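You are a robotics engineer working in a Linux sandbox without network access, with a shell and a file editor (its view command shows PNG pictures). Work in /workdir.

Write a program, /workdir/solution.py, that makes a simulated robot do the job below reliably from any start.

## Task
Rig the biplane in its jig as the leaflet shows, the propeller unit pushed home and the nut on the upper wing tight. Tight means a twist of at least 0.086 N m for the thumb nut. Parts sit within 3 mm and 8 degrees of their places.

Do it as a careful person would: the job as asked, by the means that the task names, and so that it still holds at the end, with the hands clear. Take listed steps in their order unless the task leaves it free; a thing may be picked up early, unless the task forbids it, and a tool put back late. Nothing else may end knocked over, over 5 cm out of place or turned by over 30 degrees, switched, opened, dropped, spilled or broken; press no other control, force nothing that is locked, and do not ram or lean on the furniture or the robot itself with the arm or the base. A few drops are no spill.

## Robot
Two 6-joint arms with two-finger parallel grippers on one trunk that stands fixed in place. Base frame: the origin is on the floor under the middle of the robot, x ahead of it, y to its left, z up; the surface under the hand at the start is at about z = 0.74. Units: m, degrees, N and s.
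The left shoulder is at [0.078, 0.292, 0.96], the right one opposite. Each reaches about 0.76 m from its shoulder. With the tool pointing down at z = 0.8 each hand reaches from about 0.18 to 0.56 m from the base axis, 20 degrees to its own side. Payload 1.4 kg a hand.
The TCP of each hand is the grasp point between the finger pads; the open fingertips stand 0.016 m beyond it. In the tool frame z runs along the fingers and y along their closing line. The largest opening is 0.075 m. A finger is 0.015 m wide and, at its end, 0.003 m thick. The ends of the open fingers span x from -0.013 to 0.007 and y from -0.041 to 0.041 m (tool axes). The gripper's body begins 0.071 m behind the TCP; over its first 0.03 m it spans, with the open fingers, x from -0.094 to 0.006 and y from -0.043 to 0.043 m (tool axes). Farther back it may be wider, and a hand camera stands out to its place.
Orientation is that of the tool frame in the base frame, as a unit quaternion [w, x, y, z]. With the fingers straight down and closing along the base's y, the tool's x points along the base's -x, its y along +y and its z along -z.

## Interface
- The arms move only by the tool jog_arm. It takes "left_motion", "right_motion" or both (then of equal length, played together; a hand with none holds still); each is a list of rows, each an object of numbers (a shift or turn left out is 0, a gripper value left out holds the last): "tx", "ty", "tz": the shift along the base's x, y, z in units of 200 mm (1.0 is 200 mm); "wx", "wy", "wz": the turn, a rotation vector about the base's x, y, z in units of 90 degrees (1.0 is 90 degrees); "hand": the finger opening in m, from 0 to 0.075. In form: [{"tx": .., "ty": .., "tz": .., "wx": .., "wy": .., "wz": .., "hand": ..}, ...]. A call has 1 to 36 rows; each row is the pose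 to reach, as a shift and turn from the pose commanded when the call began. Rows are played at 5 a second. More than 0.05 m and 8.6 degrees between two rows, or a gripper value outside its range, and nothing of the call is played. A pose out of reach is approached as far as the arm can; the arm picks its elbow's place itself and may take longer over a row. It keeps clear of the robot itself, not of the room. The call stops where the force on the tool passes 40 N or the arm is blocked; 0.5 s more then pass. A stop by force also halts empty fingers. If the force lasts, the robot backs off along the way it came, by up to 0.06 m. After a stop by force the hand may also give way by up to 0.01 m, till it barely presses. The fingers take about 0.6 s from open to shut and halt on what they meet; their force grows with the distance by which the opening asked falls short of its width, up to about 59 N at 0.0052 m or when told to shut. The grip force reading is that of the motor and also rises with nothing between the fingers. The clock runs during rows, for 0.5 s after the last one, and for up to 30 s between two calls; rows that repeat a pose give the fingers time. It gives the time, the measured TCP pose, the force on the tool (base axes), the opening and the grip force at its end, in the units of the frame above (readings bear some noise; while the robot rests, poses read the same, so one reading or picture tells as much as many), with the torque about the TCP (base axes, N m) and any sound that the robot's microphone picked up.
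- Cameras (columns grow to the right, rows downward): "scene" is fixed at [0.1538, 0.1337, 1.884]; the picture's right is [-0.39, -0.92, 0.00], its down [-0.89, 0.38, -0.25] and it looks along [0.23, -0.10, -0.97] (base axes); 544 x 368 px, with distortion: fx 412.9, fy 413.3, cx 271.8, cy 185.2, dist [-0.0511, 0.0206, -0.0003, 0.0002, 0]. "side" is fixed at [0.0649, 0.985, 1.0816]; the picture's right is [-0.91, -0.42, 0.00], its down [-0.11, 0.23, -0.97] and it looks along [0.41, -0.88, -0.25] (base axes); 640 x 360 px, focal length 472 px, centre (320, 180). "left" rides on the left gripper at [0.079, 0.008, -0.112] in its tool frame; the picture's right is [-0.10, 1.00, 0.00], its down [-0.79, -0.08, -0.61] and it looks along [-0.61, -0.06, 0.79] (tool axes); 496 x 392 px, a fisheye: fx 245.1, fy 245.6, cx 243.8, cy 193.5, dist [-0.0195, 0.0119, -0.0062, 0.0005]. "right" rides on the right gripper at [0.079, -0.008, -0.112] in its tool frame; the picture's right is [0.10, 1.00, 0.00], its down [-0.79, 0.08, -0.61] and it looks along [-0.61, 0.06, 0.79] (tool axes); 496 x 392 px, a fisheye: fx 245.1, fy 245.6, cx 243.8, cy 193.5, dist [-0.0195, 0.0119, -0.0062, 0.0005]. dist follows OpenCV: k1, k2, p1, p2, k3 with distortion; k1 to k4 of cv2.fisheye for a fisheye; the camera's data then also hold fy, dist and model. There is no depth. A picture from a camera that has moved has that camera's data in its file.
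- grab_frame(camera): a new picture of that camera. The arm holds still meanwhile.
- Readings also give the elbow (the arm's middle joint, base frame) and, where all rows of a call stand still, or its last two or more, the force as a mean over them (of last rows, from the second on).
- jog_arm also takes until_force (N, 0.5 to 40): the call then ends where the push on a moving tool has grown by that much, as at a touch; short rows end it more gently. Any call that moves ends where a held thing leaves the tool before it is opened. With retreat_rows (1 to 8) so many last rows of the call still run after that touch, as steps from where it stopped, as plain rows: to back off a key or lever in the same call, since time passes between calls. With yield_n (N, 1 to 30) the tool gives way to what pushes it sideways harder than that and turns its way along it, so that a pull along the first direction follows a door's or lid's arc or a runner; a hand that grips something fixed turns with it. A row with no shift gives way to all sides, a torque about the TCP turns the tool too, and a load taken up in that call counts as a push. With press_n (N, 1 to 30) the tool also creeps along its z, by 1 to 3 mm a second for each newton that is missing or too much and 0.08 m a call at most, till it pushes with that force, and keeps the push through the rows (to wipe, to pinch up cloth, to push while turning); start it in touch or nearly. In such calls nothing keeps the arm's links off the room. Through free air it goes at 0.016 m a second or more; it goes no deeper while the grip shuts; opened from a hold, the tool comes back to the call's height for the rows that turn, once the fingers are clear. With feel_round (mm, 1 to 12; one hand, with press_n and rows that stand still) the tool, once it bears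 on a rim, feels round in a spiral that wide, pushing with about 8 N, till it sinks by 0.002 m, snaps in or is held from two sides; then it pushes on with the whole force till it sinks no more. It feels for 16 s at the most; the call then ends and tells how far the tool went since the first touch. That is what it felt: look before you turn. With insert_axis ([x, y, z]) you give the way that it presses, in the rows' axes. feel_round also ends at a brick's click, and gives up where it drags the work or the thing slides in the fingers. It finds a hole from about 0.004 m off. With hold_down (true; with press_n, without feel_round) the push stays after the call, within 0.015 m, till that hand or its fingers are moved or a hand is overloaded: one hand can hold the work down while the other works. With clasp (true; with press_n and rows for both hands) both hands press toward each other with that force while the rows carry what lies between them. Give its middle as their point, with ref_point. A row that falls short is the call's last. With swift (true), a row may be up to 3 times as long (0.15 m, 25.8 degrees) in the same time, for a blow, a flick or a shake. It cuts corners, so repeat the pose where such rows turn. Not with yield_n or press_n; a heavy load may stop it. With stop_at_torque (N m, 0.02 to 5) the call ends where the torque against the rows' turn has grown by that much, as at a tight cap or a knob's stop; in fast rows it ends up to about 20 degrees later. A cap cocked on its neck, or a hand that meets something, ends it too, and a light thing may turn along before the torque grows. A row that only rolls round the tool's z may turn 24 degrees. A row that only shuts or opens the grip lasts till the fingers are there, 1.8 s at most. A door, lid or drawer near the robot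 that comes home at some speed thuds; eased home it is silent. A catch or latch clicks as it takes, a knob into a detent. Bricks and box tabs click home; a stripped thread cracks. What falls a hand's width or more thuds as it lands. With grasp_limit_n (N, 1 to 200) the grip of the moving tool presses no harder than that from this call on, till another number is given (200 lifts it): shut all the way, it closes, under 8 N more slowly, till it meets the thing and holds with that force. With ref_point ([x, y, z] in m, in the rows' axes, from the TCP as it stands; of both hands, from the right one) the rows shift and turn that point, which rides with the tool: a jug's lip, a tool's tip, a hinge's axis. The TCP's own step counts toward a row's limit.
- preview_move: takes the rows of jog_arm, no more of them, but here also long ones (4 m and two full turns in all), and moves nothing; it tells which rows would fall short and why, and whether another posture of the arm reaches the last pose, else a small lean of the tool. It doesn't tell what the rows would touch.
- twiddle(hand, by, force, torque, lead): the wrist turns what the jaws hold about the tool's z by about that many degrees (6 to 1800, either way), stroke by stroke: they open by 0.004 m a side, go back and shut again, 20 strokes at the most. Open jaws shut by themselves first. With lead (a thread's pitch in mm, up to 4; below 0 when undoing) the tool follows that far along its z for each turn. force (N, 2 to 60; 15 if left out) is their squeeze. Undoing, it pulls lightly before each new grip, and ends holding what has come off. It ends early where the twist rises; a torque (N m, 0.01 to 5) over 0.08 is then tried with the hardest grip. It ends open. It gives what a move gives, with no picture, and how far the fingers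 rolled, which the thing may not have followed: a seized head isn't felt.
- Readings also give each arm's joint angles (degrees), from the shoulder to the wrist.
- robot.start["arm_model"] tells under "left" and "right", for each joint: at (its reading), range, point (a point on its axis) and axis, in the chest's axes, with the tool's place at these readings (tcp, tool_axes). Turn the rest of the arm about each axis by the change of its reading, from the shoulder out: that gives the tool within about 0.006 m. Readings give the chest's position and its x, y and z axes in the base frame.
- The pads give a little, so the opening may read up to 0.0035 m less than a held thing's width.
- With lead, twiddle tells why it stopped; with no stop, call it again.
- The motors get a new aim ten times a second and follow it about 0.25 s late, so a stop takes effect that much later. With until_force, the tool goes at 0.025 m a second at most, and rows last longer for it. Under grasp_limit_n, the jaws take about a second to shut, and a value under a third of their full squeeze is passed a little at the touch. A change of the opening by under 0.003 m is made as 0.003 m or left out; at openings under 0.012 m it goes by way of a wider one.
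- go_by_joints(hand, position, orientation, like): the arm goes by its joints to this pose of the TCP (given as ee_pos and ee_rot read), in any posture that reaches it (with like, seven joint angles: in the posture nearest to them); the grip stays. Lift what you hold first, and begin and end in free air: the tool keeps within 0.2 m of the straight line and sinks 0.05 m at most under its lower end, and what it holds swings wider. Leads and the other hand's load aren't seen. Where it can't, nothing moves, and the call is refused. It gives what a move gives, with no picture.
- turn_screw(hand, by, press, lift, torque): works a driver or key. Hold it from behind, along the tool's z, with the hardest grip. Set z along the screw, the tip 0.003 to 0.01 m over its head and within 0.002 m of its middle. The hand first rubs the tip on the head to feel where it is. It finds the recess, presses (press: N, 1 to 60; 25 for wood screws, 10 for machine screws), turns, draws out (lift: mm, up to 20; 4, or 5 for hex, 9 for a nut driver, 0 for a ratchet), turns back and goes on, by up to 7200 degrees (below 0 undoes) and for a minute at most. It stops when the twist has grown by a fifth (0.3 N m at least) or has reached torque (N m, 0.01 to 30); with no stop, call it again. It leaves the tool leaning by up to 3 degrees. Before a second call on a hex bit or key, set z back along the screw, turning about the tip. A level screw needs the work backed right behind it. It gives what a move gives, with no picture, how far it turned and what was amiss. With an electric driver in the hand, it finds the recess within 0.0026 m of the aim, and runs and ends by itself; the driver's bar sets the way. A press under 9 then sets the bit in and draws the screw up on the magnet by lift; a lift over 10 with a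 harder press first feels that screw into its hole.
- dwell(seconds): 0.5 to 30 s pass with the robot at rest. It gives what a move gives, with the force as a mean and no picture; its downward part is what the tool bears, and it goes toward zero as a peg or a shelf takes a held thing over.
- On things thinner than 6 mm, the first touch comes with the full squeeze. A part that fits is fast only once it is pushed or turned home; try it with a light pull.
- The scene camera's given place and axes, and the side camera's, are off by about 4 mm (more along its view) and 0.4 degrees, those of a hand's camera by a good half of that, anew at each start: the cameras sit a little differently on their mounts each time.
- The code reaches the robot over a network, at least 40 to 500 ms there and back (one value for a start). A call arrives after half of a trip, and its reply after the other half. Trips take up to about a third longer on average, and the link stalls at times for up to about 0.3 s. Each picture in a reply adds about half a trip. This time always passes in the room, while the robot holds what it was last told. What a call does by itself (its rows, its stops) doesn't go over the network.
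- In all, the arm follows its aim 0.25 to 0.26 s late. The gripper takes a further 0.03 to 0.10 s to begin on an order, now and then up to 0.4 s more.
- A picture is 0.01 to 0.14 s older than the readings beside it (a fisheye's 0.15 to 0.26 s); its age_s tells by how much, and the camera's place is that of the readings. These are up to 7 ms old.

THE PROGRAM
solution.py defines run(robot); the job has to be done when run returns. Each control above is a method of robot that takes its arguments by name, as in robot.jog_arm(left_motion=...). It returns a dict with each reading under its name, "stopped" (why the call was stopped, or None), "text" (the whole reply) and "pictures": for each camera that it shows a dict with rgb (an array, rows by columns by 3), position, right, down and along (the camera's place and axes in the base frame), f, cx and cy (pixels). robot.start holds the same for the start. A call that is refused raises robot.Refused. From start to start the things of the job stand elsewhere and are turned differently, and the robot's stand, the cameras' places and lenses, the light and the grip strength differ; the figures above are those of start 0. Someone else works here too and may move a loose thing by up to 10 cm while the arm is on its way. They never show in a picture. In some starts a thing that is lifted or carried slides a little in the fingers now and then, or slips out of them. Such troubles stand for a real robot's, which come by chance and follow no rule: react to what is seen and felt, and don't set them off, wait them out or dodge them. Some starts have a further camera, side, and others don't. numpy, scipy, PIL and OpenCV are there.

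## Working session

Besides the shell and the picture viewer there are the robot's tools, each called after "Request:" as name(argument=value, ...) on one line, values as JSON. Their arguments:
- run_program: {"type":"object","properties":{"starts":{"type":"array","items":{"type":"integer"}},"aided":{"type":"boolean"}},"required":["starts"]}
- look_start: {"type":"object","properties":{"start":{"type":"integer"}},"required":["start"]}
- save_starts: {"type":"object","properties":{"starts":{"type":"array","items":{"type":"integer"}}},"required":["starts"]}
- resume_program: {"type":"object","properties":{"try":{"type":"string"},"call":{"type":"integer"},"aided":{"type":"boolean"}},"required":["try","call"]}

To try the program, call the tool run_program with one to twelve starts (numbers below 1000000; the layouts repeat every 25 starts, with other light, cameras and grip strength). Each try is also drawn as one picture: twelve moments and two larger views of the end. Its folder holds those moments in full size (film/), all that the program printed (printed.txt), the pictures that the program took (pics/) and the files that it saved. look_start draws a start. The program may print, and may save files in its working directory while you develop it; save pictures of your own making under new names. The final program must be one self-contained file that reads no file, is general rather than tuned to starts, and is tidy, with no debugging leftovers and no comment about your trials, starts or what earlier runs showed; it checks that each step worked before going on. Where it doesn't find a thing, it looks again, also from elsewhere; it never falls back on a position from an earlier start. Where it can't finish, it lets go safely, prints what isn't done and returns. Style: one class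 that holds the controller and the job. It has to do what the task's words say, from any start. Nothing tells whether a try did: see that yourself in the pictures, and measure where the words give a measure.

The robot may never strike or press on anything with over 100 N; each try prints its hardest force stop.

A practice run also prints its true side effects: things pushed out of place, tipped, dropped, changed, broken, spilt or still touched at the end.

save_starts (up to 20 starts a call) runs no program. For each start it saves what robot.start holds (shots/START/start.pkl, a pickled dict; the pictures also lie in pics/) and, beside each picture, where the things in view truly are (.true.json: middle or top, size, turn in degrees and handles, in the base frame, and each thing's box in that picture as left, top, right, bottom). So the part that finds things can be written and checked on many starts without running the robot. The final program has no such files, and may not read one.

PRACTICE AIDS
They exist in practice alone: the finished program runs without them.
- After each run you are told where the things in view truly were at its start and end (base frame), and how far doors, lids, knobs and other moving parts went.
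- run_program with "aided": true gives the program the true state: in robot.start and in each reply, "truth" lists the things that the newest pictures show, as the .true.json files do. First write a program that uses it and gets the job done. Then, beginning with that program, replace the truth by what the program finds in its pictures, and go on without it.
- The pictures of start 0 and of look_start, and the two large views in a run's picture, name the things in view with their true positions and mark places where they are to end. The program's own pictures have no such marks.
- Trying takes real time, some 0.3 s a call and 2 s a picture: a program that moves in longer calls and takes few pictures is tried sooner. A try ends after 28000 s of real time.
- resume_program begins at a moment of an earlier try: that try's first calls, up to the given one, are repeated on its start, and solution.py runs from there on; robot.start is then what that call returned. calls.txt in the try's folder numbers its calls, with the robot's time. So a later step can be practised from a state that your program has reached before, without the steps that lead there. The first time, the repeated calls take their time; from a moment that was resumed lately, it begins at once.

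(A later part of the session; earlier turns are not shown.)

```bash
cd /workdir; cat src/f_move.py src/g_nut.py; sed -n 1,182p src/z_dev.py
```

```text
    # ---- moving

    def terrain(self, *without, extra=()):
        """The height map of the room, the fixtures and the parts that lie still."""
        bodies = [(build(room()), pose())]
        if "bench" in self.present:
            (x0, y0, _), (x1, _, _) = self.shapes["bench"].corners.min(0) / MM, self.shapes["bench"].corners.max(0) / MM
            beyond = [box(x1 + 20, x1 + 300, -900, 900, 0, 900, "grey"), box(x0 - 100, x1, y0 - 600, y0 - 25, 0, 30, "grey"),
                      box(x1 - 190, x1, y0 - 600, y0 - 50, 0, 300, "grey")]
            bodies.append((build(beyond), self.where("bench")))
        bodies += [(self.shapes[name], self.where(name)) for name in self.present if name not in self.riders(*without, *filter(None, self.held()))]
        return height_map(bodies + list(extra))

    def skins(self, hand, frames, width, load=True):
        """The skin points of an arm at many postures, piece by piece, the coarsest first, with their spacing."""
        for piece in sorted(self.pieces, key=lambda piece: -piece.shape.spacing):
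            yield piece, frames[..., piece.link, :, :] @ pose(np.multiply.outer(piece.jaw * width / 2, Y))
        name = self.arms[hand].load
        if name and load:
            yield Bag(link=6, jaw=0, shape=self.shapes[name]), frames[..., 6, :, :] @ inverse(self.where(hand + " tool")) @ self.where(name)

    def fits(self, hand, q, terrain, margin, width=None, load=True, floor=None):
        """Which postures keep a margin from the terrain to the sides and, unless given a floor margin, below."""
        width = self.arms[hand].width if width is None else width
        good = joint_room(q) > 0
        index = np.flatnonzero(good)
        frames, alive = self.frames(hand, q[index]), np.ones(len(index), bool)
        for piece, places in self.skins(hand, frames, np.broadcast_to(width, len(q))[index], load):
            if piece.link > 1 and alive.any():
                spacing, points = piece.shape.spacing, apply(places[alive], piece.shape.skin)
                below = (margin if floor is None else floor) + 0.25 * max(spacing - 5 * MM, 0)
                alive[alive] = (points[..., 2] - height_at(terrain, points, margin + 0.45 * spacing)).min(1) > below
        good[index] = alive
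        return good

    def apart(self, hand, q, gap=0.025, other_q=None, width=None):
        """Which postures keep a gap from the other arm."""
        other, good = OTHER[hand], np.ones(len(q), bool)
        skins = self.skins(other, self.frames(other, other_q), np.array(self.arms[other].width))
        tree = cKDTree(np.vstack([apply(place, piece.shape.skin) for piece, place in skins]))
        for piece, places in self.skins(hand, self.frames(hand, q), np.full(len(q), self.arms[hand].width if width is None else width)):
            shape, need = piece.shape, gap + 0.3 * piece.shape.spacing
            close = np.flatnonzero(good & (tree.query(apply(places, shape.middle))[0] < shape.radius + need))
            if len(close):
                points = apply(places[close], shape.skin[::max(1, int((0.012 / shape.spacing)**2))])
                good[close] = tree.query(points, distance_upper_bound=need)[0].min(1) >= need
        return good

    def send(self, hand, targets, opening=None, **options):
        """Plays commanded joint angles as rows.  Gives whether all were played."""
        arm, tools = self.arms[hand], []
        arm.opening = arm.opening if opening is None else opening
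        for target in np.clip(targets, JOINT_LOW - 2.5 * DEG, JOINT_HIGH + 2.5 * DEG):
            ends = links(arm.base, np.array([tools[-1] if tools else arm.command, target]))[:, 6]
            step = difference(*ends)
            count = int(max(norm(step[:3]) / 0.046, norm(step[3:]) / (8 * DEG))) + 1
            tools += list(np.linspace(tools[-1] if tools else arm.command, target, count + 1)[1:])
        for first in range(0, len(tools), 36):
            batch = np.array(tools[first:first + 36])
            origin, rows = links(arm.base, arm.command)[6], []
            for tool in links(arm.base, batch)[:, 6]:
                row = difference(tool, origin) / six(200, 90)
                rows.append(dict(zip(("tx", "ty", "tz", "wx", "wy", "wz"), map(float, row)), hand=float(arm.opening)))
            reply = self.robot.jog_arm(**{hand + "_motion": rows}, **options)
            self.note(reply)
            arm.command = batch[-1]
            halted = reply["stopped"] or "out of reach" in reply["text"]
            if halted:
                self.resume(hand, arm.q)
            self.check_loads()
            if halted:
                return False
        return True

    def check_loads(self):
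        """Notices when jaws have lost their part, and expects that to lie below them."""
        for arm in self.arms.values():
            if arm.load and arm.width < 0.6 * arm.grip.width:
                name, place = arm.load, pose(-self.clearance(arm.load) * Z) @ self.where(arm.load)
                arm.load = None
                self.put(name, place, six(3, 7))
                self.unsure.add(name)
                raise RuntimeError(f"the {name} slipped out of the fingers")

    def clearance(self, name):
        """How far a part in a hand is above what lies below it."""
        points = apply(self.where(name), self.shapes[name].skin)
        return max((points[:, 2] - np.maximum(height_at(self.terrain(), points), TABLE)).min(), 0)

    def resume(self, hand, q):
        """Goes to a posture by an absolute order, so that the commanded pose is known again."""
        arm = self.arms[hand]
        tool = links(arm.base, q)[6]
        like = np.insert(q / DEG * JOINT_SIGNS[hand] + [0, 0, 90, 0, 90, 0], 2, 0)
        turn = np.roll(Rotation.from_matrix(tool[:3, :3]).as_quat(), 1)
        try:
            self.note(self.robot.go_by_joints(hand=hand, position=tool[:3, 3].tolist(), orientation=turn.tolist(), like=like.tolist()))
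            arm.command = q
        except self.robot.Refused:
            arm.command = arm.q

    def glide(self, hand, path, pace=1.0, learn=True):
        """Goes through postures, leading each joint by its friction, and comes to rest without a push left."""
        arm = self.arms[hand]
        path = np.vstack([arm.q, path])
        tools = links(arm.base, path)[:, 6]
        lengths = [max(norm(step[:3]) / 0.036, norm(step[3:]) / (6 * DEG), np.abs(b - a).max() / (6 * DEG))
                   for step, a, b in zip(map(difference, tools[1:], tools[:-1]), path[:-1], path[1:])]
        marks = np.r_[0, np.cumsum(lengths) + 1e-9 * np.arange(1, len(path))]
        count = int(1.35 * marks[-1] / pace) + 2
        times = np.linspace(0, 1, count + 1)
        times = marks[-1] * (times - 0.3 * np.sin(2 * np.pi * times) / np.pi)
        goals = np.stack([np.interp(times, marks, joint) for joint in path.T], 1)
        ahead = np.clip(np.diff(goals, axis=0) / np.diff(times)[:, None] * min(marks[-1], 1) / (0.3 * DEG), -1, 1)
        bias, band = self.friction(hand, goals[1:])
        rows = goals[1:] + bias + ahead * band
        done = self.send(hand, list(rows) + [rows[-1]] * 2 + [path[-1] + bias[-1]])
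        if done and learn:
            self.learn_friction(hand, path[-1], ahead[-1] * (np.abs(path[-1] - path[-2]) > 1 * DEG))
        return done

    def learn_friction(self, hand, goal, ways):
        """Corrects the leads by how far the joints that ran these ways fell short of a goal."""
        arm = self.arms[hand]
        short = np.clip(goal - arm.q, -1 * DEG, 1 * DEG) * (np.abs(ways) > 0.99)
        arm.friction = np.clip(arm.friction + 0.12 * np.array([short, short * ways]), FRICTION - 0.5 * DEG, FRICTION + 0.8 * DEG)

    def route_is_free(self, hand, path, terrain, margin, care):
        """Whether a path of postures is free, with a margin that narrows toward its two ends, the more with less care."""
        q = np.vstack([np.linspace(a, b, int(np.abs(b - a).max() / (1.2 * DEG)) + 2) for a, b in zip(path[:-1], path[1:])])
        tools = self.frames(hand, q)[:, 6]
        ends = np.min([norm(tools[:, :3, 3] - end[:3, 3]) + 0.05 * norm(rotvec(tools @ inverse(end))) for end in tools[[0, -1]]], 0)
        zones = np.digitize(ends, (0.008 / care, 0.022, 0.036, 0.052))
        margins = {4: (margin, 0.02), 3: (0.008, 0.016), 2: (0.005, 0.012), 1: (0.002, 0.012 * care)}
        return (all(self.fits(hand, q[zones == zone], terrain, side * care).all() for zone, (side, _) in margins.items())
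                and all(self.apart(hand, q[zones == zone][::2], gap * care).all() for zone, (_, gap) in margins.items()))

    def set_jaws(self, hand, opening):
        """Opens or shuts empty jaws, after drawing back to where they have room.  Gives whether that could be done."""
        arm, tool, terrain = self.arms[hand], self.where(hand + " tool"), self.terrain()
        if abs(opening - arm.opening) < 1 * MM:
            return True
        widths = np.linspace(arm.width, opening, 8)
        for up, back in ((0, 0), (0.02, 0.01), (0, 0.04), (0.05, 0.02), (0.03, 0.08), (0.1, 0.03)):
            q = np.tile(self.reach(hand, pose(up * Z) @ tool @ pose(-back * Z)), (8, 1))
            if self.fits(hand, q, terrain, 6 * MM, widths).all() and self.apart(hand, q, 0.012, width=widths).all():
                if up + back == 0 or self.travel(hand, q[0]):
                    return self.send(hand, [arm.command] * 3, opening)
        return self.park(hand) and self.send(hand, [arm.command] * 3, opening)

    def travel(self, hand, goal, opening=None):
        """Goes to a posture by a free way, with the jaws set first if an opening is given.  Gives whether it got there."""
        if opening is not None and not self.set_jaws(hand, opening):
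            return False
        terrain = self.terrain()
        start, margin = self.arms[hand].q, 0.012 + min(2 * self.doubt(hand + " tool"), 0.03)
        back, home = np.array([0, -1, 0.2, 0.8, 0, 0]), PARKED * [np.sign(self.arms[hand].base[1, 3]), 1, 1, 1, 1, 1]
        for care, attempt in itertools.product((1, 0.5), range(70)):
            vias = []
            if attempt:
                wild = min(attempt / 30, 1.5) * (attempt > 4)
                for end in (start, goal):
                    via = end + back * DEG * (5 * attempt if attempt <= 4 else self.rng.uniform(4, 30)) + self.rng.normal(size=6) * 8 * DEG * wild
                    vias.append(np.clip(via, JOINT_LOW + 0.02, JOINT_HIGH - 0.02))
                if attempt > 20 and attempt % 2:
                    vias.insert(1, np.r_[np.mean(vias, 0)[0], home[1:4], np.mean(vias, 0)[4:]] + self.rng.normal(size=6) * 8 * DEG)
            if self.route_is_free(hand, [start] + vias + [goal], terrain, margin, care):
                return self.glide(hand, vias + [goal])
        return False

    def park(self, hand):
        home = PARKED * [np.sign(self.arms[hand].base[1, 3]), 1, 1, 1, 1, 1]
        return norm(self.arms[hand].q - home) < 0.1 or self.travel(hand, home)

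    def clear(self, hand):
        """Gets the other arm out of a hand's way, if need be after this one."""
        return self.park(OTHER[hand]) or self.park(hand) and self.park(OTHER[hand])

    def viewpoints(self, hand, target, names, reference="jig", distances=(0.13, 0.22)):
        """Free postures for a hand's camera to look at a point, those first that would tell most about some things."""
        unknown = [] if "fuselage" in self.present else [(build([box(-150, 330, -460, 300, 0, 100, "grey")]), self.where("bench"))]
        n, arm, terrain = 2500, self.arms[hand], self.terrain(extra=unknown)
        offset = target - arm.base[:3, 3]
        turns = (turned(Z, np.arctan2(offset[1], offset[0])) @ turned(Y, self.rng.uniform(10, 120, n) * DEG)
                 @ turned(Z, self.rng.uniform(-70, 70, n) * DEG) @ turned(X, self.rng.uniform(-115, 115, n) * DEG) @ FLANGE)
        rays = unit(np.c_[self.rng.uniform(-0.45, 0.45, n), self.rng.uniform(-0.65, -0.15, n), np.ones(n)])
        local = apply(self.nodes[hand].anchor, rays * self.rng.uniform(*distances, n)[:, None])
        turns[:, :3, 3] = target - (turns[:, :3, :3] @ local[..., None])[..., 0]
        q = self.reach(hand, turns)
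        q = q[joint_room(q) > 4 * DEG][:900]
        q = q[self.fits(hand, q, terrain, 0.014 + min(2 * self.doubt(hand + " tool"), 0.03))][:150]
        q = q[self.apart(hand, q, 0.04)][:30]
        return q[np.argsort(self.doubts_from(hand, q, target, names, reference) * (1 + 0.04 * norm(q - arm.q)))]

    def doubts_from(self, hand, postures, target, names, reference):
        """The doubt about some things near a point that would be left after a look from each posture."""
        nearby = [name for name in self.present if name in names + [reference]
                  or name not in ("bench", "leaflet") and norm(self.middle(name) - target) < 0.2]
        arm, doubts = self.arms[hand], []
        here, state, covariance = arm.q, self.state, self.covariance
        for posture in postures:
            self.state, self.covariance, arm.q = state.copy(), covariance.copy(), here
            self.assume(hand, posture)
            learnt = self.forecast(hand, nearby)
            doubts.append(sum(self.doubt(name, reference, learnt) for name in names))
        self.state, self.covariance, arm.q = state, covariance, here
        return np.array(doubts)

    def forecast(self, camera, names):
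        """The covariance that a picture of these things would leave."""
        edges = self.edges_of(camera, names, 10)
        if not len(edges.depth):
            return self.covariance
        rows = self.edge_rows(camera, edges)[2]
        weighted = rows.T * np.minimum(edges.contrast / 0.5, 1)**2 / self.edge_noise(camera, edges)
        return np.linalg.solve(np.eye(len(self.state)) + self.covariance @ weighted @ rows, self.covariance)

    def view(self, hand, target, names, **options):
        """Brings a hand's camera to a good place for a look at a point.  Gives whether it got there."""
        if self.arms[hand].load is None:
            self.set_jaws(hand, OPEN)
        return any(self.travel(hand, q) for q in self.viewpoints(hand, target, names, **options)[:4])


    # ---- the nut

    def stroke(self, hand, tool, posture):
        """Postures that turn the tool clockwise round the stud, to both sides of a pose, by the turret and the wrist alone;
        the other joints stay as in a given posture.  Gives them and how far they make the tool tilt or rise."""
        seat, used = self.seat_of("nut"), [0, 3, 4, 5]
        about = lever(apply(seat, NUT_GRIP))
        goals, weights = seat @ turned(Z, np.linspace(0.5, -0.5, 9) * STROKE) @ tool, np.diag([1, 1, 0.1, 0.005, 0.005, 0.03]) @ about
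        path = self.reach(hand, goals)
        path[:, 3] += (path[:, 1:3] - posture[1:3]).sum(1)
        path[:, 1:3] = posture[1:3]
        for _ in range(4):
            frames = self.frames(hand, path)
            misses = np.array([lever(-place[:3, 3]) @ difference(goal, place) for goal, place in zip(goals, frames[:, 6])])
            path[:, used] += (np.linalg.pinv((weights @ screws(frames))[..., used]) @ (misses @ weights.T)[..., None])[..., 0]
        return path, norm(misses @ about.T * [1, 1, 1, 0.03, 0.03, 0.03]).max()

    def stance(self):
        """Chooses a hand and its pose, relative to the nut's seat, at the middle of the turning strokes."""
        seat, terrain, choices = self.seat_of("nut"), self.terrain("nut"), []
        for hand, lean, side in itertools.product(HANDS, np.arange(10, 50, 4) * DEG, np.arange(-30, 31, 15) * DEG):
            x, y, _ = -apply(inverse(seat), self.arms[hand].base[:3, 3])
            beyond = (NUT_GRIP[2] + THREAD - 2.5 * MM - 8 * MM * np.sin(lean)) / np.cos(lean)
            tool = pose(NUT_GRIP) @ turned(Z, np.arctan2(y, x) + side) @ turned(Y, np.pi - lean) @ pose((1 * MM, 0, beyond - 16 * MM))
            q = self.reach(hand, seat @ turned(Z, np.array([-0.35, 0, 0.35]) * STROKE) @ tool)
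            if joint_room(q).min() > 2 * DEG:
                path, wobble = self.stroke(hand, tool, q.mean(0))
                if joint_room(path).min() > 4 * DEG and self.fits(hand, path, terrain, 4 * MM, NUT_OPENING, False, 0.5 * MM).all():
                    choices.append((wobble + 0.1 * MM * max(12 - joint_room(q).min() / DEG, 0), hand, tool, q.mean(0)))
        if not choices:
            raise RuntimeError("the nut is out of reach")
        return min(choices, key=lambda choice: choice[0])[1:]

    def turn_nut(self, hand, tool, squeeze, steps):
        """Gives the nut a stroke or its first steps.  The fingers slip before the thread is harmed.  Gives the twist met."""
        arm = self.arms[hand]
        self.loosen("nut", six(0.3, 0.5))
        self.look(hand)
        seat = self.seat_of("nut")
        for _ in range(6):
            path = self.stroke(hand, tool, arm.q)[0][:steps + 1]
            goal = self.frames(hand, path[0])[6]
            goal[2, 3] = (seat @ tool)[2, 3]
            if self.correct(hand, goal, np.diag([1, 1, 0.55, 0, 0, 0]) @ lever(apply(seat, NUT_GRIP)), 1.3 * MM, (0, 2, 3, 4)):
                break
        self.send(hand, [arm.command] * 6, 0, grasp_limit_n=squeeze)
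        held = arm.width > 0.016 and self.glide(hand, path[1:], learn=False) and arm.width > 0.016
        twist = (STIFFNESS * (path[-1] - arm.q)) @ (path[-1] - path[-2]) / (STROKE / 8)
        log("stroke %d twist %.3f" % (squeeze, twist), "width %.1f" % (arm.width / MM), "nut", self.gaps("nut")[0] / MM, "tip", apply(inverse(seat) @ self.where(hand + " tool"), FINGERTIP.mean(0)) / MM)
        self.send(hand, [arm.q + arm.bias] * 2, NUT_OPENING)
        if not held:
            self.lift(hand)
            raise RuntimeError("the fingers lost the nut")
        self.glide(hand, path[-2::-1])
        return twist

    def tighten(self):
        """Runs the nut down its stud till it resists, and then gives it a short, firm stroke."""
        hand, tool, posture = self.stance()
        log("stance", hand, posture / DEG)
        if not self.clear(hand) or not self.travel(hand, self.reach(hand, pose(0.03 * Z) @ self.frames(hand, self.stroke(hand, tool, posture)[0][0])[6]), NUT_OPENING):
            raise RuntimeError("there is no way to the nut")
        self.look(hand)
        self.settle(hand, self.frames(hand, self.stroke(hand, tool, posture)[0][0])[6], 1.2 * MM)
        self.checkpoint("stance")
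        snug = False
        for count in range(45):
            twist = self.turn_nut(hand, tool, 24 + count // 10, 3) if snug else self.turn_nut(hand, tool, 16 + count // 10, 8)
            self.tight = snug and twist > 0.13 and self.height("nut") < 1.8 * MM - THREAD
            if self.tight:
                break
            snug = twist > 0.085
        self.lift(hand)
        if not self.tight:
            raise RuntimeError("the nut isn't tight")



# ======================================================= development harness
import os, pickle, time, traceback, json
np.set_printoptions(precision=2, suppress=True, linewidth=200)
SHORT = {"lower wing": "LW", "upper wing": "UW", "left strut": "LS", "right strut": "RS"}
KEEP_OUT = ("robot", "shapes", "pieces")


def log(*a):
    with open("log.txt", "a") as f:
        print("[%d]" % Spy.calls, *a, file=f)


def ypr(m):
    return Rotation.from_matrix(m[:3, :3]).as_euler("ZYX", degrees=True)


def mmdeg(v):
    return np.r_[v[:3] / MM, v[3:] / DEG]


class Spy:
    calls = 0

    def __init__(s, robot):
        s._r, s.start, s.Refused, s.last = robot, robot.start, robot.Refused, robot.start

    def __getattr__(s, k):
        f = getattr(s._r, k)

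        def call(**kw):
            Spy.calls += 1
            try:
                reply = f(**kw)
            except s.Refused as e:
                log("REFUSED", k, str(e)[:300])
                raise
            if k != "grab_frame":
                s.last = reply
            if "sound" in reply["text"].lower() or "heard" in reply["text"].lower():
                log("SOUND", [line for line in reply["text"].split("\n") if "sound" in line.lower() or "heard" in line.lower()])
            if reply.get("stopped") or "out of reach" in reply["text"]:
                log("STOP", k, reply["stopped"] or "out of reach")
            with open("replies.pkl", "ab") as g:
                pickle.dump((Spy.calls, k, kw, {a: b for a, b in reply.items() if a != "pictures"}), g)
            return reply
        return call


class Dev(Rigger):
    def memory(self):
        return {k: v for k, v in vars(self).items() if k not in KEEP_OUT}

    def snap(self, shot):
        os.makedirs("snaps", exist_ok=True)
        light = Bag(**{**vars(shot), "image": shot.image.astype(np.uint8)})
        memory = {**self.memory(), "covariance": self.covariance.astype(np.float32)}
        pickle.dump((memory, light), open("snaps/%04d.pkl" % shot.call, "wb"))

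    def shoot(self, camera):
        shot = super().shoot(camera)
        shot.call = Spy.calls
        self.snap(shot)
        return shot

    def look(self, camera, *a, **k):
        t = time.process_time()
        shot = super().look(camera, *a, **k)
        self.snap(shot)
        log("look", camera, "q %.2f" % (shot.quality or 0), " ".join("%s %d/%.2f" % (SHORT.get(n, n[:3]), s.count, s.fit) for n, s in shot.seen.items() if s.count > 3 and (n in PARTS or n == "jig")))
        return shot

    def search(self, shot, name, *a, **k):
        found = super().search(shot, name, *a, **k)
        log("search", name, shot.camera, found, *((self.relative(name),) if found else ()))
        self.snap(shot)
        return found

    def settle(self, hand, goal, tolerance):
        c = Spy.calls
        done = super().settle(hand, goal, tolerance)
        log("settle", hand, done, mmdeg(difference(goal, self.where(hand + " tool"))), "in %d" % (Spy.calls - c))
        return done

    def travel(self, hand, goal, *a):
        t = time.process_time()
        done = super().travel(hand, goal, *a)
        if not done or time.process_time() - t > 3:
            log("travel", hand, done, goal / DEG, "%.1fs" % (time.process_time() - t))
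        return done

    def nudge(self, hand, step):
        q = self.arms[hand].q
        super().nudge(hand, step)
        log("      nudge", step / DEG, "got", (self.arms[hand].q - q) / DEG)

    def refit(self, shot, name):
        before, place = shot.seen[name].fit, self.where(name)
        super().refit(shot, name)
        if shot.seen[name].fit != before:
            log("refit", name, "%.2f -> %.2f" % (before, shot.seen[name].fit), mmdeg(difference(self.where(name), place)))

    def show(self, name, tag=""):
        log("   ", tag, "gaps", (self.gaps(name) / MM).ravel(), "rot", rotvec(inverse(self.seat_of(name)) @ self.where(name)) / DEG, "doubt %.2f" % (self.doubt(name, SEATS[name].on) / MM))

    def plan(self, name, *a, **k):
        t = time.process_time()
        p = super().plan(name, *a, **k)
        if p is None:
            log("plan", name, "NONE")
        else:
            log("plan", name, HANDS[p.hand], "spot" * p.spot, "%.1f" % p.total, "lean %.0f %.0f" % tuple(np.degrees(np.arccos(-(m @ p.tool)[2, 2])) for m in (p.start, p.end)),
                "at", p.centre / MM, "%.1fs" % (time.process_time() - t))
        return p

    def take(self, name, carry):
        done = super().take(name, carry)
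        hand = HANDS[carry.hand]
        log("take", name, done, "width %.1f" % (self.arms[hand].width / MM), "force", self.robot.last[hand + "_finger_force"],
            "off plan", mmdeg(difference(self.where(name) @ carry.twin @ carry.tool, self.where(hand + " tool"))))
        return done

    def inspect(self, name):
        found = super().inspect(name)
        log("inspect", name, found, *((self.relative(name), "doubt %.1f" % (self.doubt(name) / MM)) if found else ()))
        return found

    def put_down(self, hand):
        name = self.arms[hand].load
        done = super().put_down(hand)
        log("put_down", name, done, self.relative(name))
        return done

    def set_aside(self, hand):
        log("set_aside", self.arms[hand].load)
        return super().set_aside(hand)

    def relative(self, name, reference="jig"):
        m = inverse(self.where(reference)) @ self.where(name)
        return np.r_[m[:3, 3] / MM, ypr(m)]

    def checkpoint(self, label):
        os.makedirs("marks", exist_ok=True)
        pickle.dump(self.memory(), open("marks/%04d.pkl" % Spy.calls, "wb"))
        log("MARK", label, "clock", self.robot.last.get("clock"), "cpu %.0f" % time.process_time(), time.strftime("%H:%M:%S"))


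def make(robot, cls):
    robot = Spy(robot)
    if os.path.exists("/workdir/resume.txt"):
        folder, call = open("/workdir/resume.txt").read().split()
        Spy.calls = int(call)
        robot.start = pickle.load(open("/workdir/runs/%s/start.pkl" % folder, "rb"))
        pickle.dump(robot.start, open("start.pkl", "wb"))
        r = cls(robot)
        vars(r).update(pickle.load(open("/workdir/runs/%s/marks/%04d.pkl" % (folder, int(call)), "rb")))
        return r, True
    pickle.dump(robot.start, open("start.pkl", "wb"))
    return cls(robot), False


def single_thread():
    import ctypes
    cv2.setNumThreads(1)
        lib = ctypes.CDLL(path)
        for name in ("openblas_set_num_threads", "openblas_set_num_threads64_", "scipy_openblas_set_num_threads64_", "scipy_openblas_set_num_threads"):
            if hasattr(lib, name):
                getattr(lib, name)(1)


def run(robot):
    single_thread()
    r, resumed = make(robot, globals().get("Trial", Dev))
    try:
        r.work() if not hasattr(r, "trial") else r.trial(resumed)
    except Exception:
        log(traceback.format_exc())
        print(traceback.format_exc()[-100:])
    r.checkpoint("end")
```

```bash
cd /workdir; cat src/c_vision.py
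```

```text
# ------------------------------------------------------------------ vision

def lens_of(picture):
    return Bag(focal=np.array([picture["f"], picture.get("fy", picture["f"])]), centre=np.array([picture["cx"], picture["cy"]]),
               fisheye=picture.get("model") == "fisheye", k=np.array(picture.get("dist", np.zeros(5)), float),
               size=np.array(picture["rgb"].shape[1::-1]))


def camera_pose(picture):
    axes = Rotation.from_matrix(np.array([picture["right"], picture["down"], picture["along"]]).T)
    return pose(picture["position"], axes.as_rotvec())


def project(lens, points):
    """Pixels of points in the camera's frame."""
    k = lens.k
    if lens.fisheye:
        r = np.hypot(points[..., 0], points[..., 1]) + 1e-12
        angle = np.arctan2(r, points[..., 2])
        s = np.minimum(angle * angle, 2.2)
        m = points[..., :2] * (angle * (1 + s * (k[0] + s * (k[1] + s * (k[2] + s * k[3])))) / r)[..., None]
    else:
        m = points[..., :2] / np.maximum(points[..., 2:], 1e-3)
        x, y = m[..., 0], m[..., 1]
        s = np.minimum(x * x + y * y, 1.5)
        m = m * (1 + s * (k[0] + s * (k[1] + s * k[4])))[..., None] + np.stack(
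            [2 * k[2] * x * y + k[3] * (s + 2 * x * x), k[2] * (s + 2 * y * y) + 2 * k[3] * x * y], -1)
    return m * lens.focal + lens.centre


def rays_of(lens, pixels):
    m, k = (pixels - lens.centre) / lens.focal, lens.k
    if lens.fisheye:
        angle = r = norm(m) + 1e-12
        for _ in range(4):
            s = np.minimum(angle * angle, 2.2)
            angle = r / (1 + s * (k[0] + s * (k[1] + s * (k[2] + s * k[3]))))
        return np.concatenate([m * (np.sin(angle) / r)[..., None], np.cos(angle)[..., None]], -1)
    rays = np.concatenate([m, np.ones_like(m[..., :1])], -1)
    for _ in range(4):
        rays[..., :2] += (pixels - project(lens, rays)) / lens.focal
    return unit(rays)


def in_picture(lens, pixels):
    inside = (pixels > 4).all(-1) & (pixels < lens.size - 5).all(-1)
    return inside & (norm(pixels - lens.centre) < 1.02 * lens.focal[0]) if lens.fisheye else inside


def cones(centres, radii, rays):
    """Which rays from the origin meet which balls."""
    far = norm(centres)
    limit = np.where(far > radii, np.sqrt(np.maximum(far**2 - radii**2, 0)), -9)
    return centres @ rays.T >= limit[:, None]


def cast(bodies, eye, rays):
    """What each ray of a camera meets first among bodies (shape, pose)."""
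    n = len(rays)
    hit = Bag(body=np.full(n, -1), face=np.zeros(n, int), depth=np.full(n, 9.0), colour=np.full((n, 3), np.nan), normal=np.zeros((n, 3)))
    back = inverse(eye)
    middles = apply(back, [apply(place, shape.middle) for shape, place in bodies])
    for i, near in enumerate(cones(middles, np.array([shape.radius for shape, _ in bodies]), rays)):
        if not near.any():
            continue
        (shape, place), near = bodies[i], np.flatnonzero(near)
        own = inverse(place) @ eye
        ways, gaps = rays[near] @ own[:3, :3].T, shape.offsets - shape.normals @ own[:3, 3]
        maybe = cones(shape.centres - own[:3, 3], shape.radii, ways)
        for s in np.flatnonzero(maybe.any(1)):
            faces, k = shape.solids[s].faces, near[maybe[s]]
            slope = shape.normals[faces] @ ways[maybe[s]].T + 1e-12
            depth = gaps[faces, None] / slope
            entry = np.where(slope < 0, depth, -9)
            face, entry = entry.argmax(0), entry.max(0)
            nearer = (entry < np.where(slope >= 0, depth, 9).min(0)) & (entry > 0) & (entry < hit.depth[k])
            k = k[nearer]
            hit.depth[k], hit.face[k], hit.body[k] = entry[nearer], faces.start + face[nearer], i
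    for i in np.unique(hit.body[hit.body >= 0]):
        (shape, place), k = bodies[i], hit.body == i
        hit.normal[k] = shape.normals[hit.face[k]] @ place[:3, :3].T
        hit.colour[k] = shape.colours[hit.face[k]] * (0.68 + 0.32 * hit.normal[k, 2:])
    return hit


def subset(bag, keep):
    return Bag(**{key: value[keep] for key, value in vars(bag).items()})


def tone(colour):
    return np.log(np.maximum(colour, 0) + 12)


def chroma(tones):
    return tones - tones.mean(-1, keepdims=True)


def edge_points(shape, own, lens, spacing):
    """Points along the edges that a model, posed in the camera's frame, turns to the camera."""
    front = shape.normals @ inverse(own)[:3, 3] > shape.offsets
    first, second = front[shape.edges[:, 2]], front[shape.edges[:, 3]]
    edges = shape.edges[(first ^ second) | (first & second & shape.sharp)]
    a, b = apply(own, shape.corners[edges[:, 0]]), apply(own, shape.corners[edges[:, 1]])
    arc = np.arccos(np.clip((unit(a) * unit(b)).sum(1), -1, 1))
    length = arc * lens.focal[0]
    due = length / np.minimum(spacing * np.sqrt(np.maximum(length / 60, 1)), np.maximum(length, 2))
    count = np.where(due < 1, np.diff(np.floor(np.cumsum(due * (due < 1))), prepend=0), np.round(due)).astype(int)
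    e = np.repeat(np.arange(len(edges)), count)
    share = (np.arange(len(e)) - np.repeat(np.cumsum(count) - count, count) + 0.5) / count[e]
    near, far = np.sin((1 - share) * arc[e]) / norm(a)[e], np.sin(share * arc[e]) / norm(b)[e]
    share = far / (near + far)
    points = a[e] + share[:, None] * (b - a)[e]
    pixel = project(lens, points)
    normal = unit(project(lens, points + 1e-4 * (b - a)[e]) - pixel)[:, ::-1] * [-1, 1]
    found = Bag(edge=edges[e], share=share, point=apply(inverse(own), points), pixel=pixel, normal=normal, depth=norm(points), length=length[e])
    return subset(found, (points[:, 2] > 0.4 * found.depth) & in_picture(lens, pixel))


def outline(bodies, wanted, lens, eye, spacing, ignored=()):
    """The visible edge points of some bodies, with the tones expected on their two sides."""
    parts = [edge_points(bodies[i][0], inverse(eye) @ bodies[i][1], lens, spacing) for i in wanted]
    edges = Bag(**{key: np.concatenate([vars(part)[key] for part in parts]) for key in vars(parts[0])})
    edges.body = np.repeat(wanted, [len(part.depth) for part in parts])
    probes = edges.pixel[:, None] + np.array([-2, -0.4, 0.4, 2])[:, None] * edges.normal[:, None]
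    hit = cast(bodies, eye, rays_of(lens, probes).reshape(-1, 3))
    body, face, depth = hit.body.reshape(-1, 4), hit.face.reshape(-1, 4)[:, 1:3], hit.depth.reshape(-1, 4)[:, 1:3]
    tones, normal = tone(hit.colour).reshape(-1, 4, 3), hit.normal.reshape(-1, 4, 3)
    own = (body[:, 1:3] == edges.body[:, None]) & ((face == edges.edge[:, 2:3]) | (face == edges.edge[:, 3:]))
    shows = ~(np.abs(tones[:, 2] - tones[:, 1]).max(1) < 0.03) | (np.ptp(depth, axis=1) > 4 * MM) | ((normal[:, 1] * normal[:, 2]).sum(1) < 0.8)
    outer, inner = tones[:, [0, 3]], tones[:, [1, 2]]
    edges.sides = np.where(np.isnan(outer), inner, (outer + inner) / 2)
    edges.weight = 1 / (1 + 4 * np.nan_to_num(np.abs(outer - inner)).max((1, 2)))
    edges.contrast = np.nan_to_num(np.abs(edges.sides[:, 1] - edges.sides[:, 0]).max(1), nan=0.3)
    return subset(edges, own.any(1) & shows & (depth.min(1) > 0.97 * edges.depth) & ~np.isin(body, ignored).any(1))


def match(image, edges, reach, tint):
    """Adds to edge points the likeliest steps of colour along their normals, and how well these fit."""
    step, gap = (0.5, 3) if reach < 10 else (1.0, 2)
    along = np.arange(-reach - (gap + 1) * step, reach + (gap + 1.1) * step, step)
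    points = edges.pixel[:, None] + along[:, None] * edges.normal[:, None]
    aside = (edges.normal[:, ::-1] * [1, -1] * np.clip(edges.length / 5, 0.3, 1.3)[:, None])[:, None]
    profile = sum(cv2.remap(image, (points + k * aside).astype(np.float32), None, cv2.INTER_CUBIC, borderMode=cv2.BORDER_REPLICATE)
                  for k in (-1, 0, 1)) / 3
    light = np.maximum(profile, 1)**1.5
    grain = 10.5 * np.cbrt((light[:, 2 * gap:] + light[:, :-2 * gap]).mean(2) / 2)[:, 1:-1]
    slope = norm(light[:, gap + 1:1 - gap] - light[:, gap - 1:-gap - 1]) / (2 * step)
    before, here, after = slope[:, :-2], slope[:, 1:-1], slope[:, 2:]
    offsets = along[gap + 1:-gap - 1] + step * 0.5 * (before - after) / np.minimum(before - 2 * here + after, -1e-6)
    strength = ((here >= before) & (here > after)) * here**2 / (here**2 + grain**2)
    peaks = np.argsort(-strength, 1)[:, :max(4, int(reach / 2))]
    rows = np.arange(len(peaks))[:, None]
    seen = tone(np.stack([profile[rows, peaks + 1], profile[rows, peaks + 1 + 2 * gap]], 2)) - tint
    known = ~np.isnan(edges.sides[:, None, :, 0])
    expected = np.nan_to_num(edges.sides)[:, None]
    rise = 0.8 * (expected[:, :, 1] - expected[:, :, 0])
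    miss, vivid = seen[:, :, 1] - seen[:, :, 0] - rise, norm(chroma(rise))
    cost = (norm(chroma(miss)) / (0.09 + 0.35 * vivid))**2 + (miss.mean(2) / (0.3 + 0.35 * np.abs(rise.mean(2))))**2
    each = (norm(chroma(seen - expected)) / (0.2 + 0.3 * vivid[..., None]))**2 + ((seen - expected).mean(3) / 0.7)**2
    cost = np.where(known.all(2), cost + 0.4 * each.sum(2), 1 + (each * known).sum(2))
    edges.offsets, edges.scores = offsets[rows, peaks], strength[rows, peaks] * np.exp(-cost / 2)
    return edges


def choose(edges, moved, sigma):
    """How far edge points that have moved along their normals are from their steps, and how surely."""
    miss = edges.offsets - moved[:, None]
    odds = edges.scores * np.exp(-0.5 * (miss / sigma)**2)
    total = odds.sum(1)
    return (odds * miss).sum(1) / (total + 1e-12), total / (total + 0.08)


def edge_slopes(lens, eye, points, normals):
    """Pixels of points, and how they move along their normals as the points move about the origin."""
    local = apply(inverse(eye), points)
    pixels = project(lens, local + 1e-5 * np.vstack([0 * X, X, Y, Z])[:, None])
    slope = ((pixels[1:] - pixels[0]) * normals).sum(2).T / 1e-5 @ eye[:3, :3].T
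    return pixels[0], np.c_[slope, np.cross(points, slope)]


def best_step(edges, slopes, covariance, rng):
    """The likeliest small motion of edge points, searched among draws from its covariance."""
    values, vectors = np.linalg.eigh(covariance)
    root = vectors * np.sqrt(np.maximum(values, 0))
    moves = slopes @ root
    spread, span = np.sqrt((moves**2).sum(1).mean()), int(np.abs(edges.offsets[edges.scores > 0]).max(initial=0)) + 8
    grid, rows = np.arange(-2 * span, 2 * span + 1) / 2, np.arange(len(moves))
    draws = 1.2 * rng.normal(size=(2500, 6))
    draws[0] = 0
    for width in np.geomspace(np.clip(spread / 3.5, 0.9, 4.5), 0.9, 4):
        odds = (edges.scores[:, None] * np.exp(-0.5 * ((edges.offsets[:, None] - grid[:, None]) / width)**2)).max(2)
        table = np.log1p(odds / 0.15) * edges.weight[:, None]**0.5
        cells = np.clip(np.rint(2 * (draws @ moves.T + span)).astype(int), 0, len(grid) - 1)
        merit = table[rows, cells].sum(1) * 0.3 - 0.5 * (draws**2).sum(1)
        elite = draws[np.argsort(-merit)[:25]]
        scatter = np.linalg.cholesky(np.linalg.inv(moves.T @ moves / len(moves) / (0.4 * width)**2 + 6 * np.eye(6)))
        draws = np.vstack([elite, np.repeat(elite, 24, 0) + rng.normal(size=(600, 6)) @ scatter.T])
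    return root @ elite[0]


# -------------------------------------------------------------- height maps

MAP_ORIGIN, MAP_CELLS = np.array([-0.1, -0.92]), (1120, 1840)


def height_map(bodies):
    """The highest point over each square millimetre of the room."""
    heights = np.zeros(MAP_CELLS, np.float32)
    for shape, place in bodies:
        normals = shape.normals @ place[:3, :3].T
        offsets = shape.offsets + normals @ place[:3, 3]
        for solid in shape.solids:
            if solid.flat:
                continue
            points = apply(place, solid.points)
            cells = (points[:, :2] - MAP_ORIGIN) / MM
            low, high = np.clip([np.floor(cells.min(0)), np.ceil(cells.max(0)) + 1], 0, MAP_CELLS).astype(int)
            if (high <= low).any():
                continue
            x, y = (np.float32(MAP_ORIGIN[k] + MM * np.arange(low[k], high[k])) for k in (0, 1))
            top = np.full(high - low, points[:, 2].max(), np.float32)
            for normal, offset in zip(normals[solid.faces], offsets[solid.faces]):
                if 0.15 < normal[2] < 0.99999:
                    top = np.minimum(top, (offset - normal[0] * x[:, None] - normal[1] * y) / normal[2])
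            inside = np.zeros(high - low, np.uint8)
            cv2.fillConvexPoly(inside, cv2.convexHull(np.rint(16 * (cells - low)[:, ::-1]).astype(np.int32)), 1, shift=4)
            patch = heights[low[0]:high[0], low[1]:high[1]]
            patch[:] = np.maximum(patch, top * inside)
    return {0: (heights, 1)}


def height_at(terrain, points, radius=0.0):
    """The highest point within about a radius of each of the points."""
    radius = int(round(1.25**np.round(np.log(radius / MM) / np.log(1.25)))) if radius >= 0.5 * MM else 0
    if radius not in terrain:
        heights, cell = terrain[0]
        while cell * 6 <= radius and cell < 16:
            heights, cell = np.maximum(heights[::2], heights[1::2]), cell * 2
            heights = np.maximum(heights[:, ::2], heights[:, 1::2])
        size = 2 * int(round(radius / cell)) + 1
        terrain[radius] = cv2.dilate(heights, cv2.getStructuringElement(cv2.MORPH_ELLIPSE, (size, size))), cell
    heights, cell = terrain[radius]
    i, j = (np.clip(((points[..., k] - MAP_ORIGIN[k]) / MM + 0.5).astype(int) // cell, 0, heights.shape[k] - 1) for k in (0, 1))
    return heights[i, j]
```

```bash
cd /workdir; grep -n "def \|^[A-Z_, ]* = " src/a_geometry.py | head -60; sed -n '/^def tailplane/,/^def pylon/p' src/b_models.py; sed -n '/^def leaflet/,/^def /p' src/b_models.py; sed -n '/^def robot_pieces/,$p' src/b_models.py; cat tools/pl.py
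```

```text
18:MM, DEG = 1e-3, np.pi / 180
19:X, Y, Z = np.eye(3)
20:HANDS = ("left", "right")
21:OTHER = {"left": "right", "right": "left"}
26:def norm(v):
30:def unit(v):
34:def skew(v):
42:def pose(place=(0, 0, 0), turn=(0, 0, 0)):
53:def turned(axis, angle):
57:def from_axes(x, y, z, place):
63:def upright(up):
69:def inverse(m):
77:def apply(m, points):
85:def rotvec(m):
89:def shifted(m, step):
96:def difference(to, start):
101:def lever(point):
108:def pick(u, count):
113:def six(shift, turn):
120:UPPER_ARM, FOREARM, WRIST, TOOL = 0.264, (0.245, 0.06), 0.074, (0.1664, 0.044)
121:JOINT_PLACES = [(0, 0, 0), (0.02, 0, 0), (0, 0, UPPER_ARM), (FOREARM[0], 0, FOREARM[1]), (WRIST, 0, 0), (0, 0, 0)]
122:JOINT_AXES = np.array([Z, Y, Y, Y, Z, X])
123:JOINT_SIGNS = {"left": np.array([-1, 1, 1, 1, 1, -1]), "right": np.array([1, 1, 1, 1, -1, 1])}
124:JOINT_LOW = np.array([-110, -70, -57, -85, -78, -115]) * DEG
125:JOINT_HIGH = np.array([110, 110, 78, 85, 78, 115]) * DEG
126:FLANGE = pose((TOOL[0], 0, -TOOL[1]), 90 * DEG * Y)
127:STIFFNESS = np.array([80, 80, 80, 10, 10, 10.0])
129:FRICTION = np.array([[0, 0, 0, 0, 0, 0], [0.6, 0.62, 0.7, 1.4, 1.25, 0.9]]) * DEG
130:LOAD_FRICTION = np.array([[0, -0.028, -0.03, 0, 0, 0], [0, 0.108, 0.07, 0, 0, 0]]) * DEG
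131:PULSE = np.array([0.95, 2.6, 1.5, 1.5, 1.55, 1.15]) * DEG
132:PULSE_GAIN = np.array([0.38, 0.7, 0.45, 0.42, 0.45, 0.42])
133:SCATTER = np.array([0.06, 0.2, 0.22, 0.12, 0.07, 0.07]) * DEG
136:def links(base, q):
144:def screws(frames):
150:def weight_torques(frames):
162:def joints_for(base, tool):
183:def joint_room(q):
def tailplane():
    top = 3
    return [prism(mirrored([(-19, 16.3), (-12.2, 46), (-2.2, 54), (11.8, 54), (19, 46)]), 0, top, "red"),
            mark(oblong(0, 0, 6.4, 1.6), top, "hole")] + [mark(oblong(k * 13, 0, 1.6, 1.6), top, "hole") for k in BOTH]


def fuselage():
    nose, kink, waist, boom, end, wide, slim, top, belly, deck, under = -57.9, -42.5, 38, 72.3, 135, 13, 7.7, 28, -4.9, 24.4, 10.2
    notch, lip, tail, axle, low, track = 26.2, 27.8, 116, -44, -23, 32
    sides = [[(nose, 0), (waist, 0), (waist, top), (kink, top), (nose, 25.9)],
             [(nose, 0), (nose, -3.2), (kink, belly), (-lip, belly), (-notch, -3), (-notch, 0)],
             [(notch, 0), (notch, -3), (lip, belly), (waist, belly), (waist, 0)]]
    solids = [prism(outline, -wide, wide, "blue", None, 1) for outline in sides]
    solids += [hull([(x, k * w, z) for x, w, *levels in ((waist, wide, belly, top), (boom, slim, under, deck)) for k in BOTH for z in levels], "blue"),
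               box(boom, end, -slim, slim, under, deck, "blue"),
               rod(-13, 0, 1.9, top, 62.8, "steel"),
               hull([(x, y, z) for r, z in ((2.1, top), (2.1, 54.3), (0.7, 56.8)) for x, y in ring(5, 0, r, 8)], "birch"),
               mark(ring(29, 0, 7.5, 14), top, "grey"), mark(oblong(tail, 0, 6.4, 1.7), deck, "hole"),
               mark(oblong(0, 13, 7.2, 6.5), nose, "hole", 0),
               prism([(116.5, under), (123.5, under), (132.7, -1.2), (128.5, -1.2)], -1.5, 1.5, "walnut", None, 1)]
    for k in BOTH:
        solids += [rod(tail + k * 13, 0, 1.5, deck, 28.4, "birch", n=6), mark(oblong(-9.3, 12, 46.5, 2.1), k * wide, "cream", 1),
                   rod(axle, low, 14, k * (track - 2), k * (track + 2), "black", 1, 14),
                   mark(ring(axle, low, 8.3, 12), k * (track + 2.3), "cream", 1),
                   prism([(k * 6.5, belly), (k * 13, belly), (k * (track - 2), low + 0.5), (k * (track - 2), low - 5)], axle - 4, axle + 4, "walnut", None, 0)]
    return solids


def strut():
    tab, wide, waist, foot, lower, upper, head = 8, 11.2, 6, 11, 24.2, 41, 53.9
    pieces = [[(6, 0), (tab, 2), (tab, foot)], [(wide, foot), (wide, 15.3), (waist, lower)], [(waist, lower), (waist, upper)],
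              [(waist, upper), (wide, 50.5), (wide, head)], [(tab, head), (tab, 57.4), (6.3, 59.6)]]
    return [prism([(k * w, z) for w, z in piece for k in BOTH], -1.5, 1.5, "walnut", "burnt", 1) for piece in pieces]


def fin():
    foot, root, half = 12, 15, 1.5
    return [prism([(-13.5, root), (-5.1, 40.6), (4, 50.7), (16.1, 49.9), (21.3, 36), (18.5, root)], -half, half, "cream", None, 1),
            box(-6.6, 6.6, -half, half, 0, foot, "cream"), box(-9, 9, -half, half, foot, root, "cream")] + [
        mark(oblong(10.9, 32.4, 3.2, 15.5), k * half, "red", 1) for k in BOTH]


def propeller():
    front, half, bevel, hub, thick, pitch = -20, 10.8, 1.1, -26.5, 0.9, 0.4
    cowling = [(front / 2 + i * (-front / 2 - a), j * (half - b), k * (half - c))
               for a, b, c in bevel * (1 - np.eye(3)) for i, j, k in itertools.product(BOTH, repeat=3)]
    blades = [hull([(hub - i * pitch * w + j * thick, k * y, k * i * w) for y, w in ((3.8, 2.4), (20, 6.1), (39.7, 5.5), (48, 1.8))
                    for i in BOTH for j in BOTH], "orange") for k in BOTH]
    spinner = hull([(x, y, z) for x, r in ((front, 4.1), (-28.5, 4.1), (-34, 1.1)) for y, z in ring(0, 0, r, 10)], "orange")
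    return [hull(cowling, "steel"), prism(mirrored([(0, 6), (12.8, 6), (14, 4.7)]), -5.9, 5.9, "birch", "burnt"), spinner] + blades


def pylon():
def leaflet():
    return [prism([(x + k, z) for x, z in ((-68, 0), (15, 290)) for k in (0, 3)], -211, 211, "paper", None, 1)]


def wing(paint):
def robot_pieces():
    """Each piece of an arm: its link (6 is the tool), its jaw, the spacing of its skin, its solids."""
    pieces = []
    for k in BOTH:
        pieces += [(6, k, 2.5, [finger(k, (7, 0, 3, 16), (-6, 0, 3, 16), (7, 0, 5.8, 0), (-18.5, 0, 5, 0))]),
                   (6, k, 6, [finger(k, (7, 0, 5.8, 0), (-18.5, 0, 5, 0), (7, 0, 14.5, -28), (-48, 2, 11, -28))]),
                   (6, k, 14, [finger(k, (8, 0, 14.5, -28), (-48, 2, 11, -28), (8, 6, 27, -56), (-94, 6, 22, -42), (-94, 6, 33, -66), (0, 6, 30, -66))])]
    camera = prism([(88, -105), (70, -119), (84, -137), (102, -123)], -19, 19, "robot", None, 1)
    return pieces + [(6, 0, 14, [box(-94, 7, -43, 43, -95, -57, "robot")]), (6, 0, 7, [camera]),
                     (6, 0, 12, [box(-15, 80, -10, 10, -133, -118, "robot")]), (6, 0, 24, [rod(-44, 0, 33, -195, -95, "robot")]),
                     (3, 0, 30, [box(-35, 105, -38, 38, -35, 75, "robot")]),
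                     (2, 0, 40, [prism([(-35, -35), (-35, 35), (50, 95), (245, 95), (245, 25), (40, -35)], -40, 40, "robot", None, 1)]),
                     (1, 0, 50, [box(-38, 38, -48, 48, 60, 295, "robot")])]


def skin_of(corners, spacing):
    """Points all over a convex solid."""
    points = []
    for triangle in corners[ConvexHull(corners).simplices]:
        n = int(2 * norm(triangle - np.roll(triangle, 1, 0)).max() / spacing) + 1
        i, j = np.triu_indices(n + 1)
        points.append(np.c_[i, j - i, n - j] / n @ triangle)
    points = np.vstack(points)
    order = np.argsort(-norm(points - corners.mean(0)))
    tree, taken, kept = cKDTree(points), np.zeros(len(points), bool), []
    for i in order:
        if not taken[i]:
            kept.append(i)
            taken[tree.query_ball_point(points[i], 0.75 * spacing)] = True
    return points[kept]


def build(solids, spacing=None):
    """Faces, edges and, given a spacing, skin points of a model."""
    shape = Bag(solids=[], paints=[], spacing=spacing and spacing * MM)
    corners, planes, edges, flat, skin = [], [], [], [], []
    for points, paint, side, axis in solids:
        points, own = points * MM, []
        for plane in ConvexHull(points).equations:
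            if not any(plane[:3] @ other[:3] > 0.99999 for other in own):
                own.append(plane)
        own = np.array(own)
        on = np.abs(points @ own[:, :3].T + own[:, 3]) < 2e-6
        for a, b in itertools.combinations(range(len(own)), 2):
            shared = np.flatnonzero(on[:, a] & on[:, b])
            if len(shared) > 1:
                along = points[shared] @ np.cross(own[a, :3], own[b, :3])
                i, j = shared[along.argmin()], shared[along.argmax()]
                if norm(points[i] - points[j]) > 0.4 * MM:
                    edges.append((len(corners) + i, len(corners) + j, len(planes) + a, len(planes) + b))
        shape.paints += [side if side in PAINTS and abs(plane[axis]) < 0.9 else paint for plane in own]
        shape.solids.append(Bag(faces=slice(len(planes), len(planes) + len(own)), points=points, flat=side == "flat"))
        flat += [side == "flat"] * len(own)
        corners += list(points)
        planes += list(own)
        if spacing and side != "flat":
            skin += [(point, paint) for point in skin_of(points, shape.spacing)]
    shape.corners, shape.edges, planes = np.array(corners), np.array(edges), np.array(planes)
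    shape.normals, shape.offsets = planes[:, :3], -planes[:, 3]
    shape.colours = np.array([PAINTS[paint] for paint in shape.paints], float)
    first, second = shape.edges[:, 2:].T
    shape.sharp = ((shape.normals[first] * shape.normals[second]).sum(1) < 0.8) & ~np.array(flat)[first]
    shape.centres = np.array([(s.points.min(0) + s.points.max(0)) / 2 for s in shape.solids])
    shape.radii = np.array([norm(s.points - c).max() for s, c in zip(shape.solids, shape.centres)])
    shape.middle = (shape.corners.min(0) + shape.corners.max(0)) / 2
    shape.radius = norm(shape.corners - shape.middle).max()
    shape.skin, shape.skin_paints = np.array([point for point, _ in skin]), np.array([paint for _, paint in skin])
    return shape




def touches(shape, points, margin):
    """Which points lie within a margin of a model."""
    flat, found = points.reshape(-1, 3), np.zeros(points.size // 3, bool)
    near = np.flatnonzero(((flat > shape.corners.min(0) - margin) & (flat < shape.corners.max(0) + margin)).all(1))
    for solid in shape.solids:
        if not solid.flat:
            found[near] |= (flat[near] @ shape.normals[solid.faces].T < shape.offsets[solid.faces] + margin).all(1)
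    return found.reshape(points.shape[:-1])
import sys; sys.path.insert(0,'/workdir/lib')
from dbg import *
from truths import truth
def setup(i):
    r=Rigger(Still(i)); shot=r.find_bench(); tr=truth(i); f=tr['tail fin']['centre']; J=np.array([f[0]-.077,f[1]+.401,.74])
    ok=r.search(shot,'fuselage'); F=r.where('fuselage'); L=inverse(r.where('jig'))@r.where('leaflet'); L[0,3]=min(L[0,3],.26)
    r.lay_out(pose(J)); r.put('leaflet',pose(J)@L,six(1,1))
    for n,k in(('fuselage','fuselage'),('propeller','propeller unit'),('pylon','wing pylon'),('nut','thumb nut')):
        t=tr[k]; m=turned(Z,(t['yaw']+90)*DEG)
        if n=='fuselage' and ok: m=F
        elif t['tilt']>60: m=m@turned(X,90*DEG)
        m[:3,3]=t['centre']-m[:3,:3]@r.shapes[n].middle
        if n=='fuselage' and ok: m[:3,3]=F[:3,3]; m[:2,3]+=(t['centre']-apply(F,r.shapes[n].middle))[:2]
        r.put(n,m,six(1,1))
    return r
def drop(r,n,p):
    m=p.end.copy()
    if PARTS[n].slack:
        m=m@inverse(p.twin); mid=apply(m,r.shapes[n].middle); ups=[unit(np.array(u,float)) for u in PARTS[n].ups if u is PARTS[n].ups[0] or np.dot(u,PARTS[n].ups[0])<.5]; ups+=[np.cross(Z,X)*np.cos(a)+X*np.sin(a) for a in np.arange(0,6.28,.05 if n=='nut' else 1.5708)]*(n in('nut','pylon')); m=upright(m[:3,:3]@max(ups,key=lambda u:m[2,:3]@u))@m; m[:3,3]+=mid-apply(m,r.shapes[n].middle)
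        P=apply(m,r.shapes[n].skin); m[2,3]+=(height_at(r.terrain(n),P)-P[:,2]).max()
    r.put(n,m,six(1,1))
def show(r,n,p):
    if p is None: return '%s NONE'%n[:3]
    t=p.end@p.tool
    return '%s %s%s %.0f L%.0f'%(n[:3],'lr'[p.hand],'>SPOT'*p.spot,p.total,np.degrees(np.arccos(-t[2,2])))
if __name__=='__main__':
  for i in map(int,sys.argv[1:]):
    r=setup(i); t=time.time(); o=[]
    for n in('fuselage','propeller','pylon','nut'):
      for k in range(4):
        p=r.plan(n,True)
        if p is None or p.spot: o.append('early '+show(r,n,p))
        if p and p.spot: drop(r,n,p)
        else: break
    for n in PARTS:
        for k in range(3):
            p=r.plan(n); o.append(show(r,n,p))
            if p is None or not p.spot: break
            drop(r,n,p)
        r.put(n,r.seat_of(n),six(1,1)); r.fitted.append(n)
    print(i,'|'.join(o),'%.0fs'%(time.time()-t),flush=True)
```

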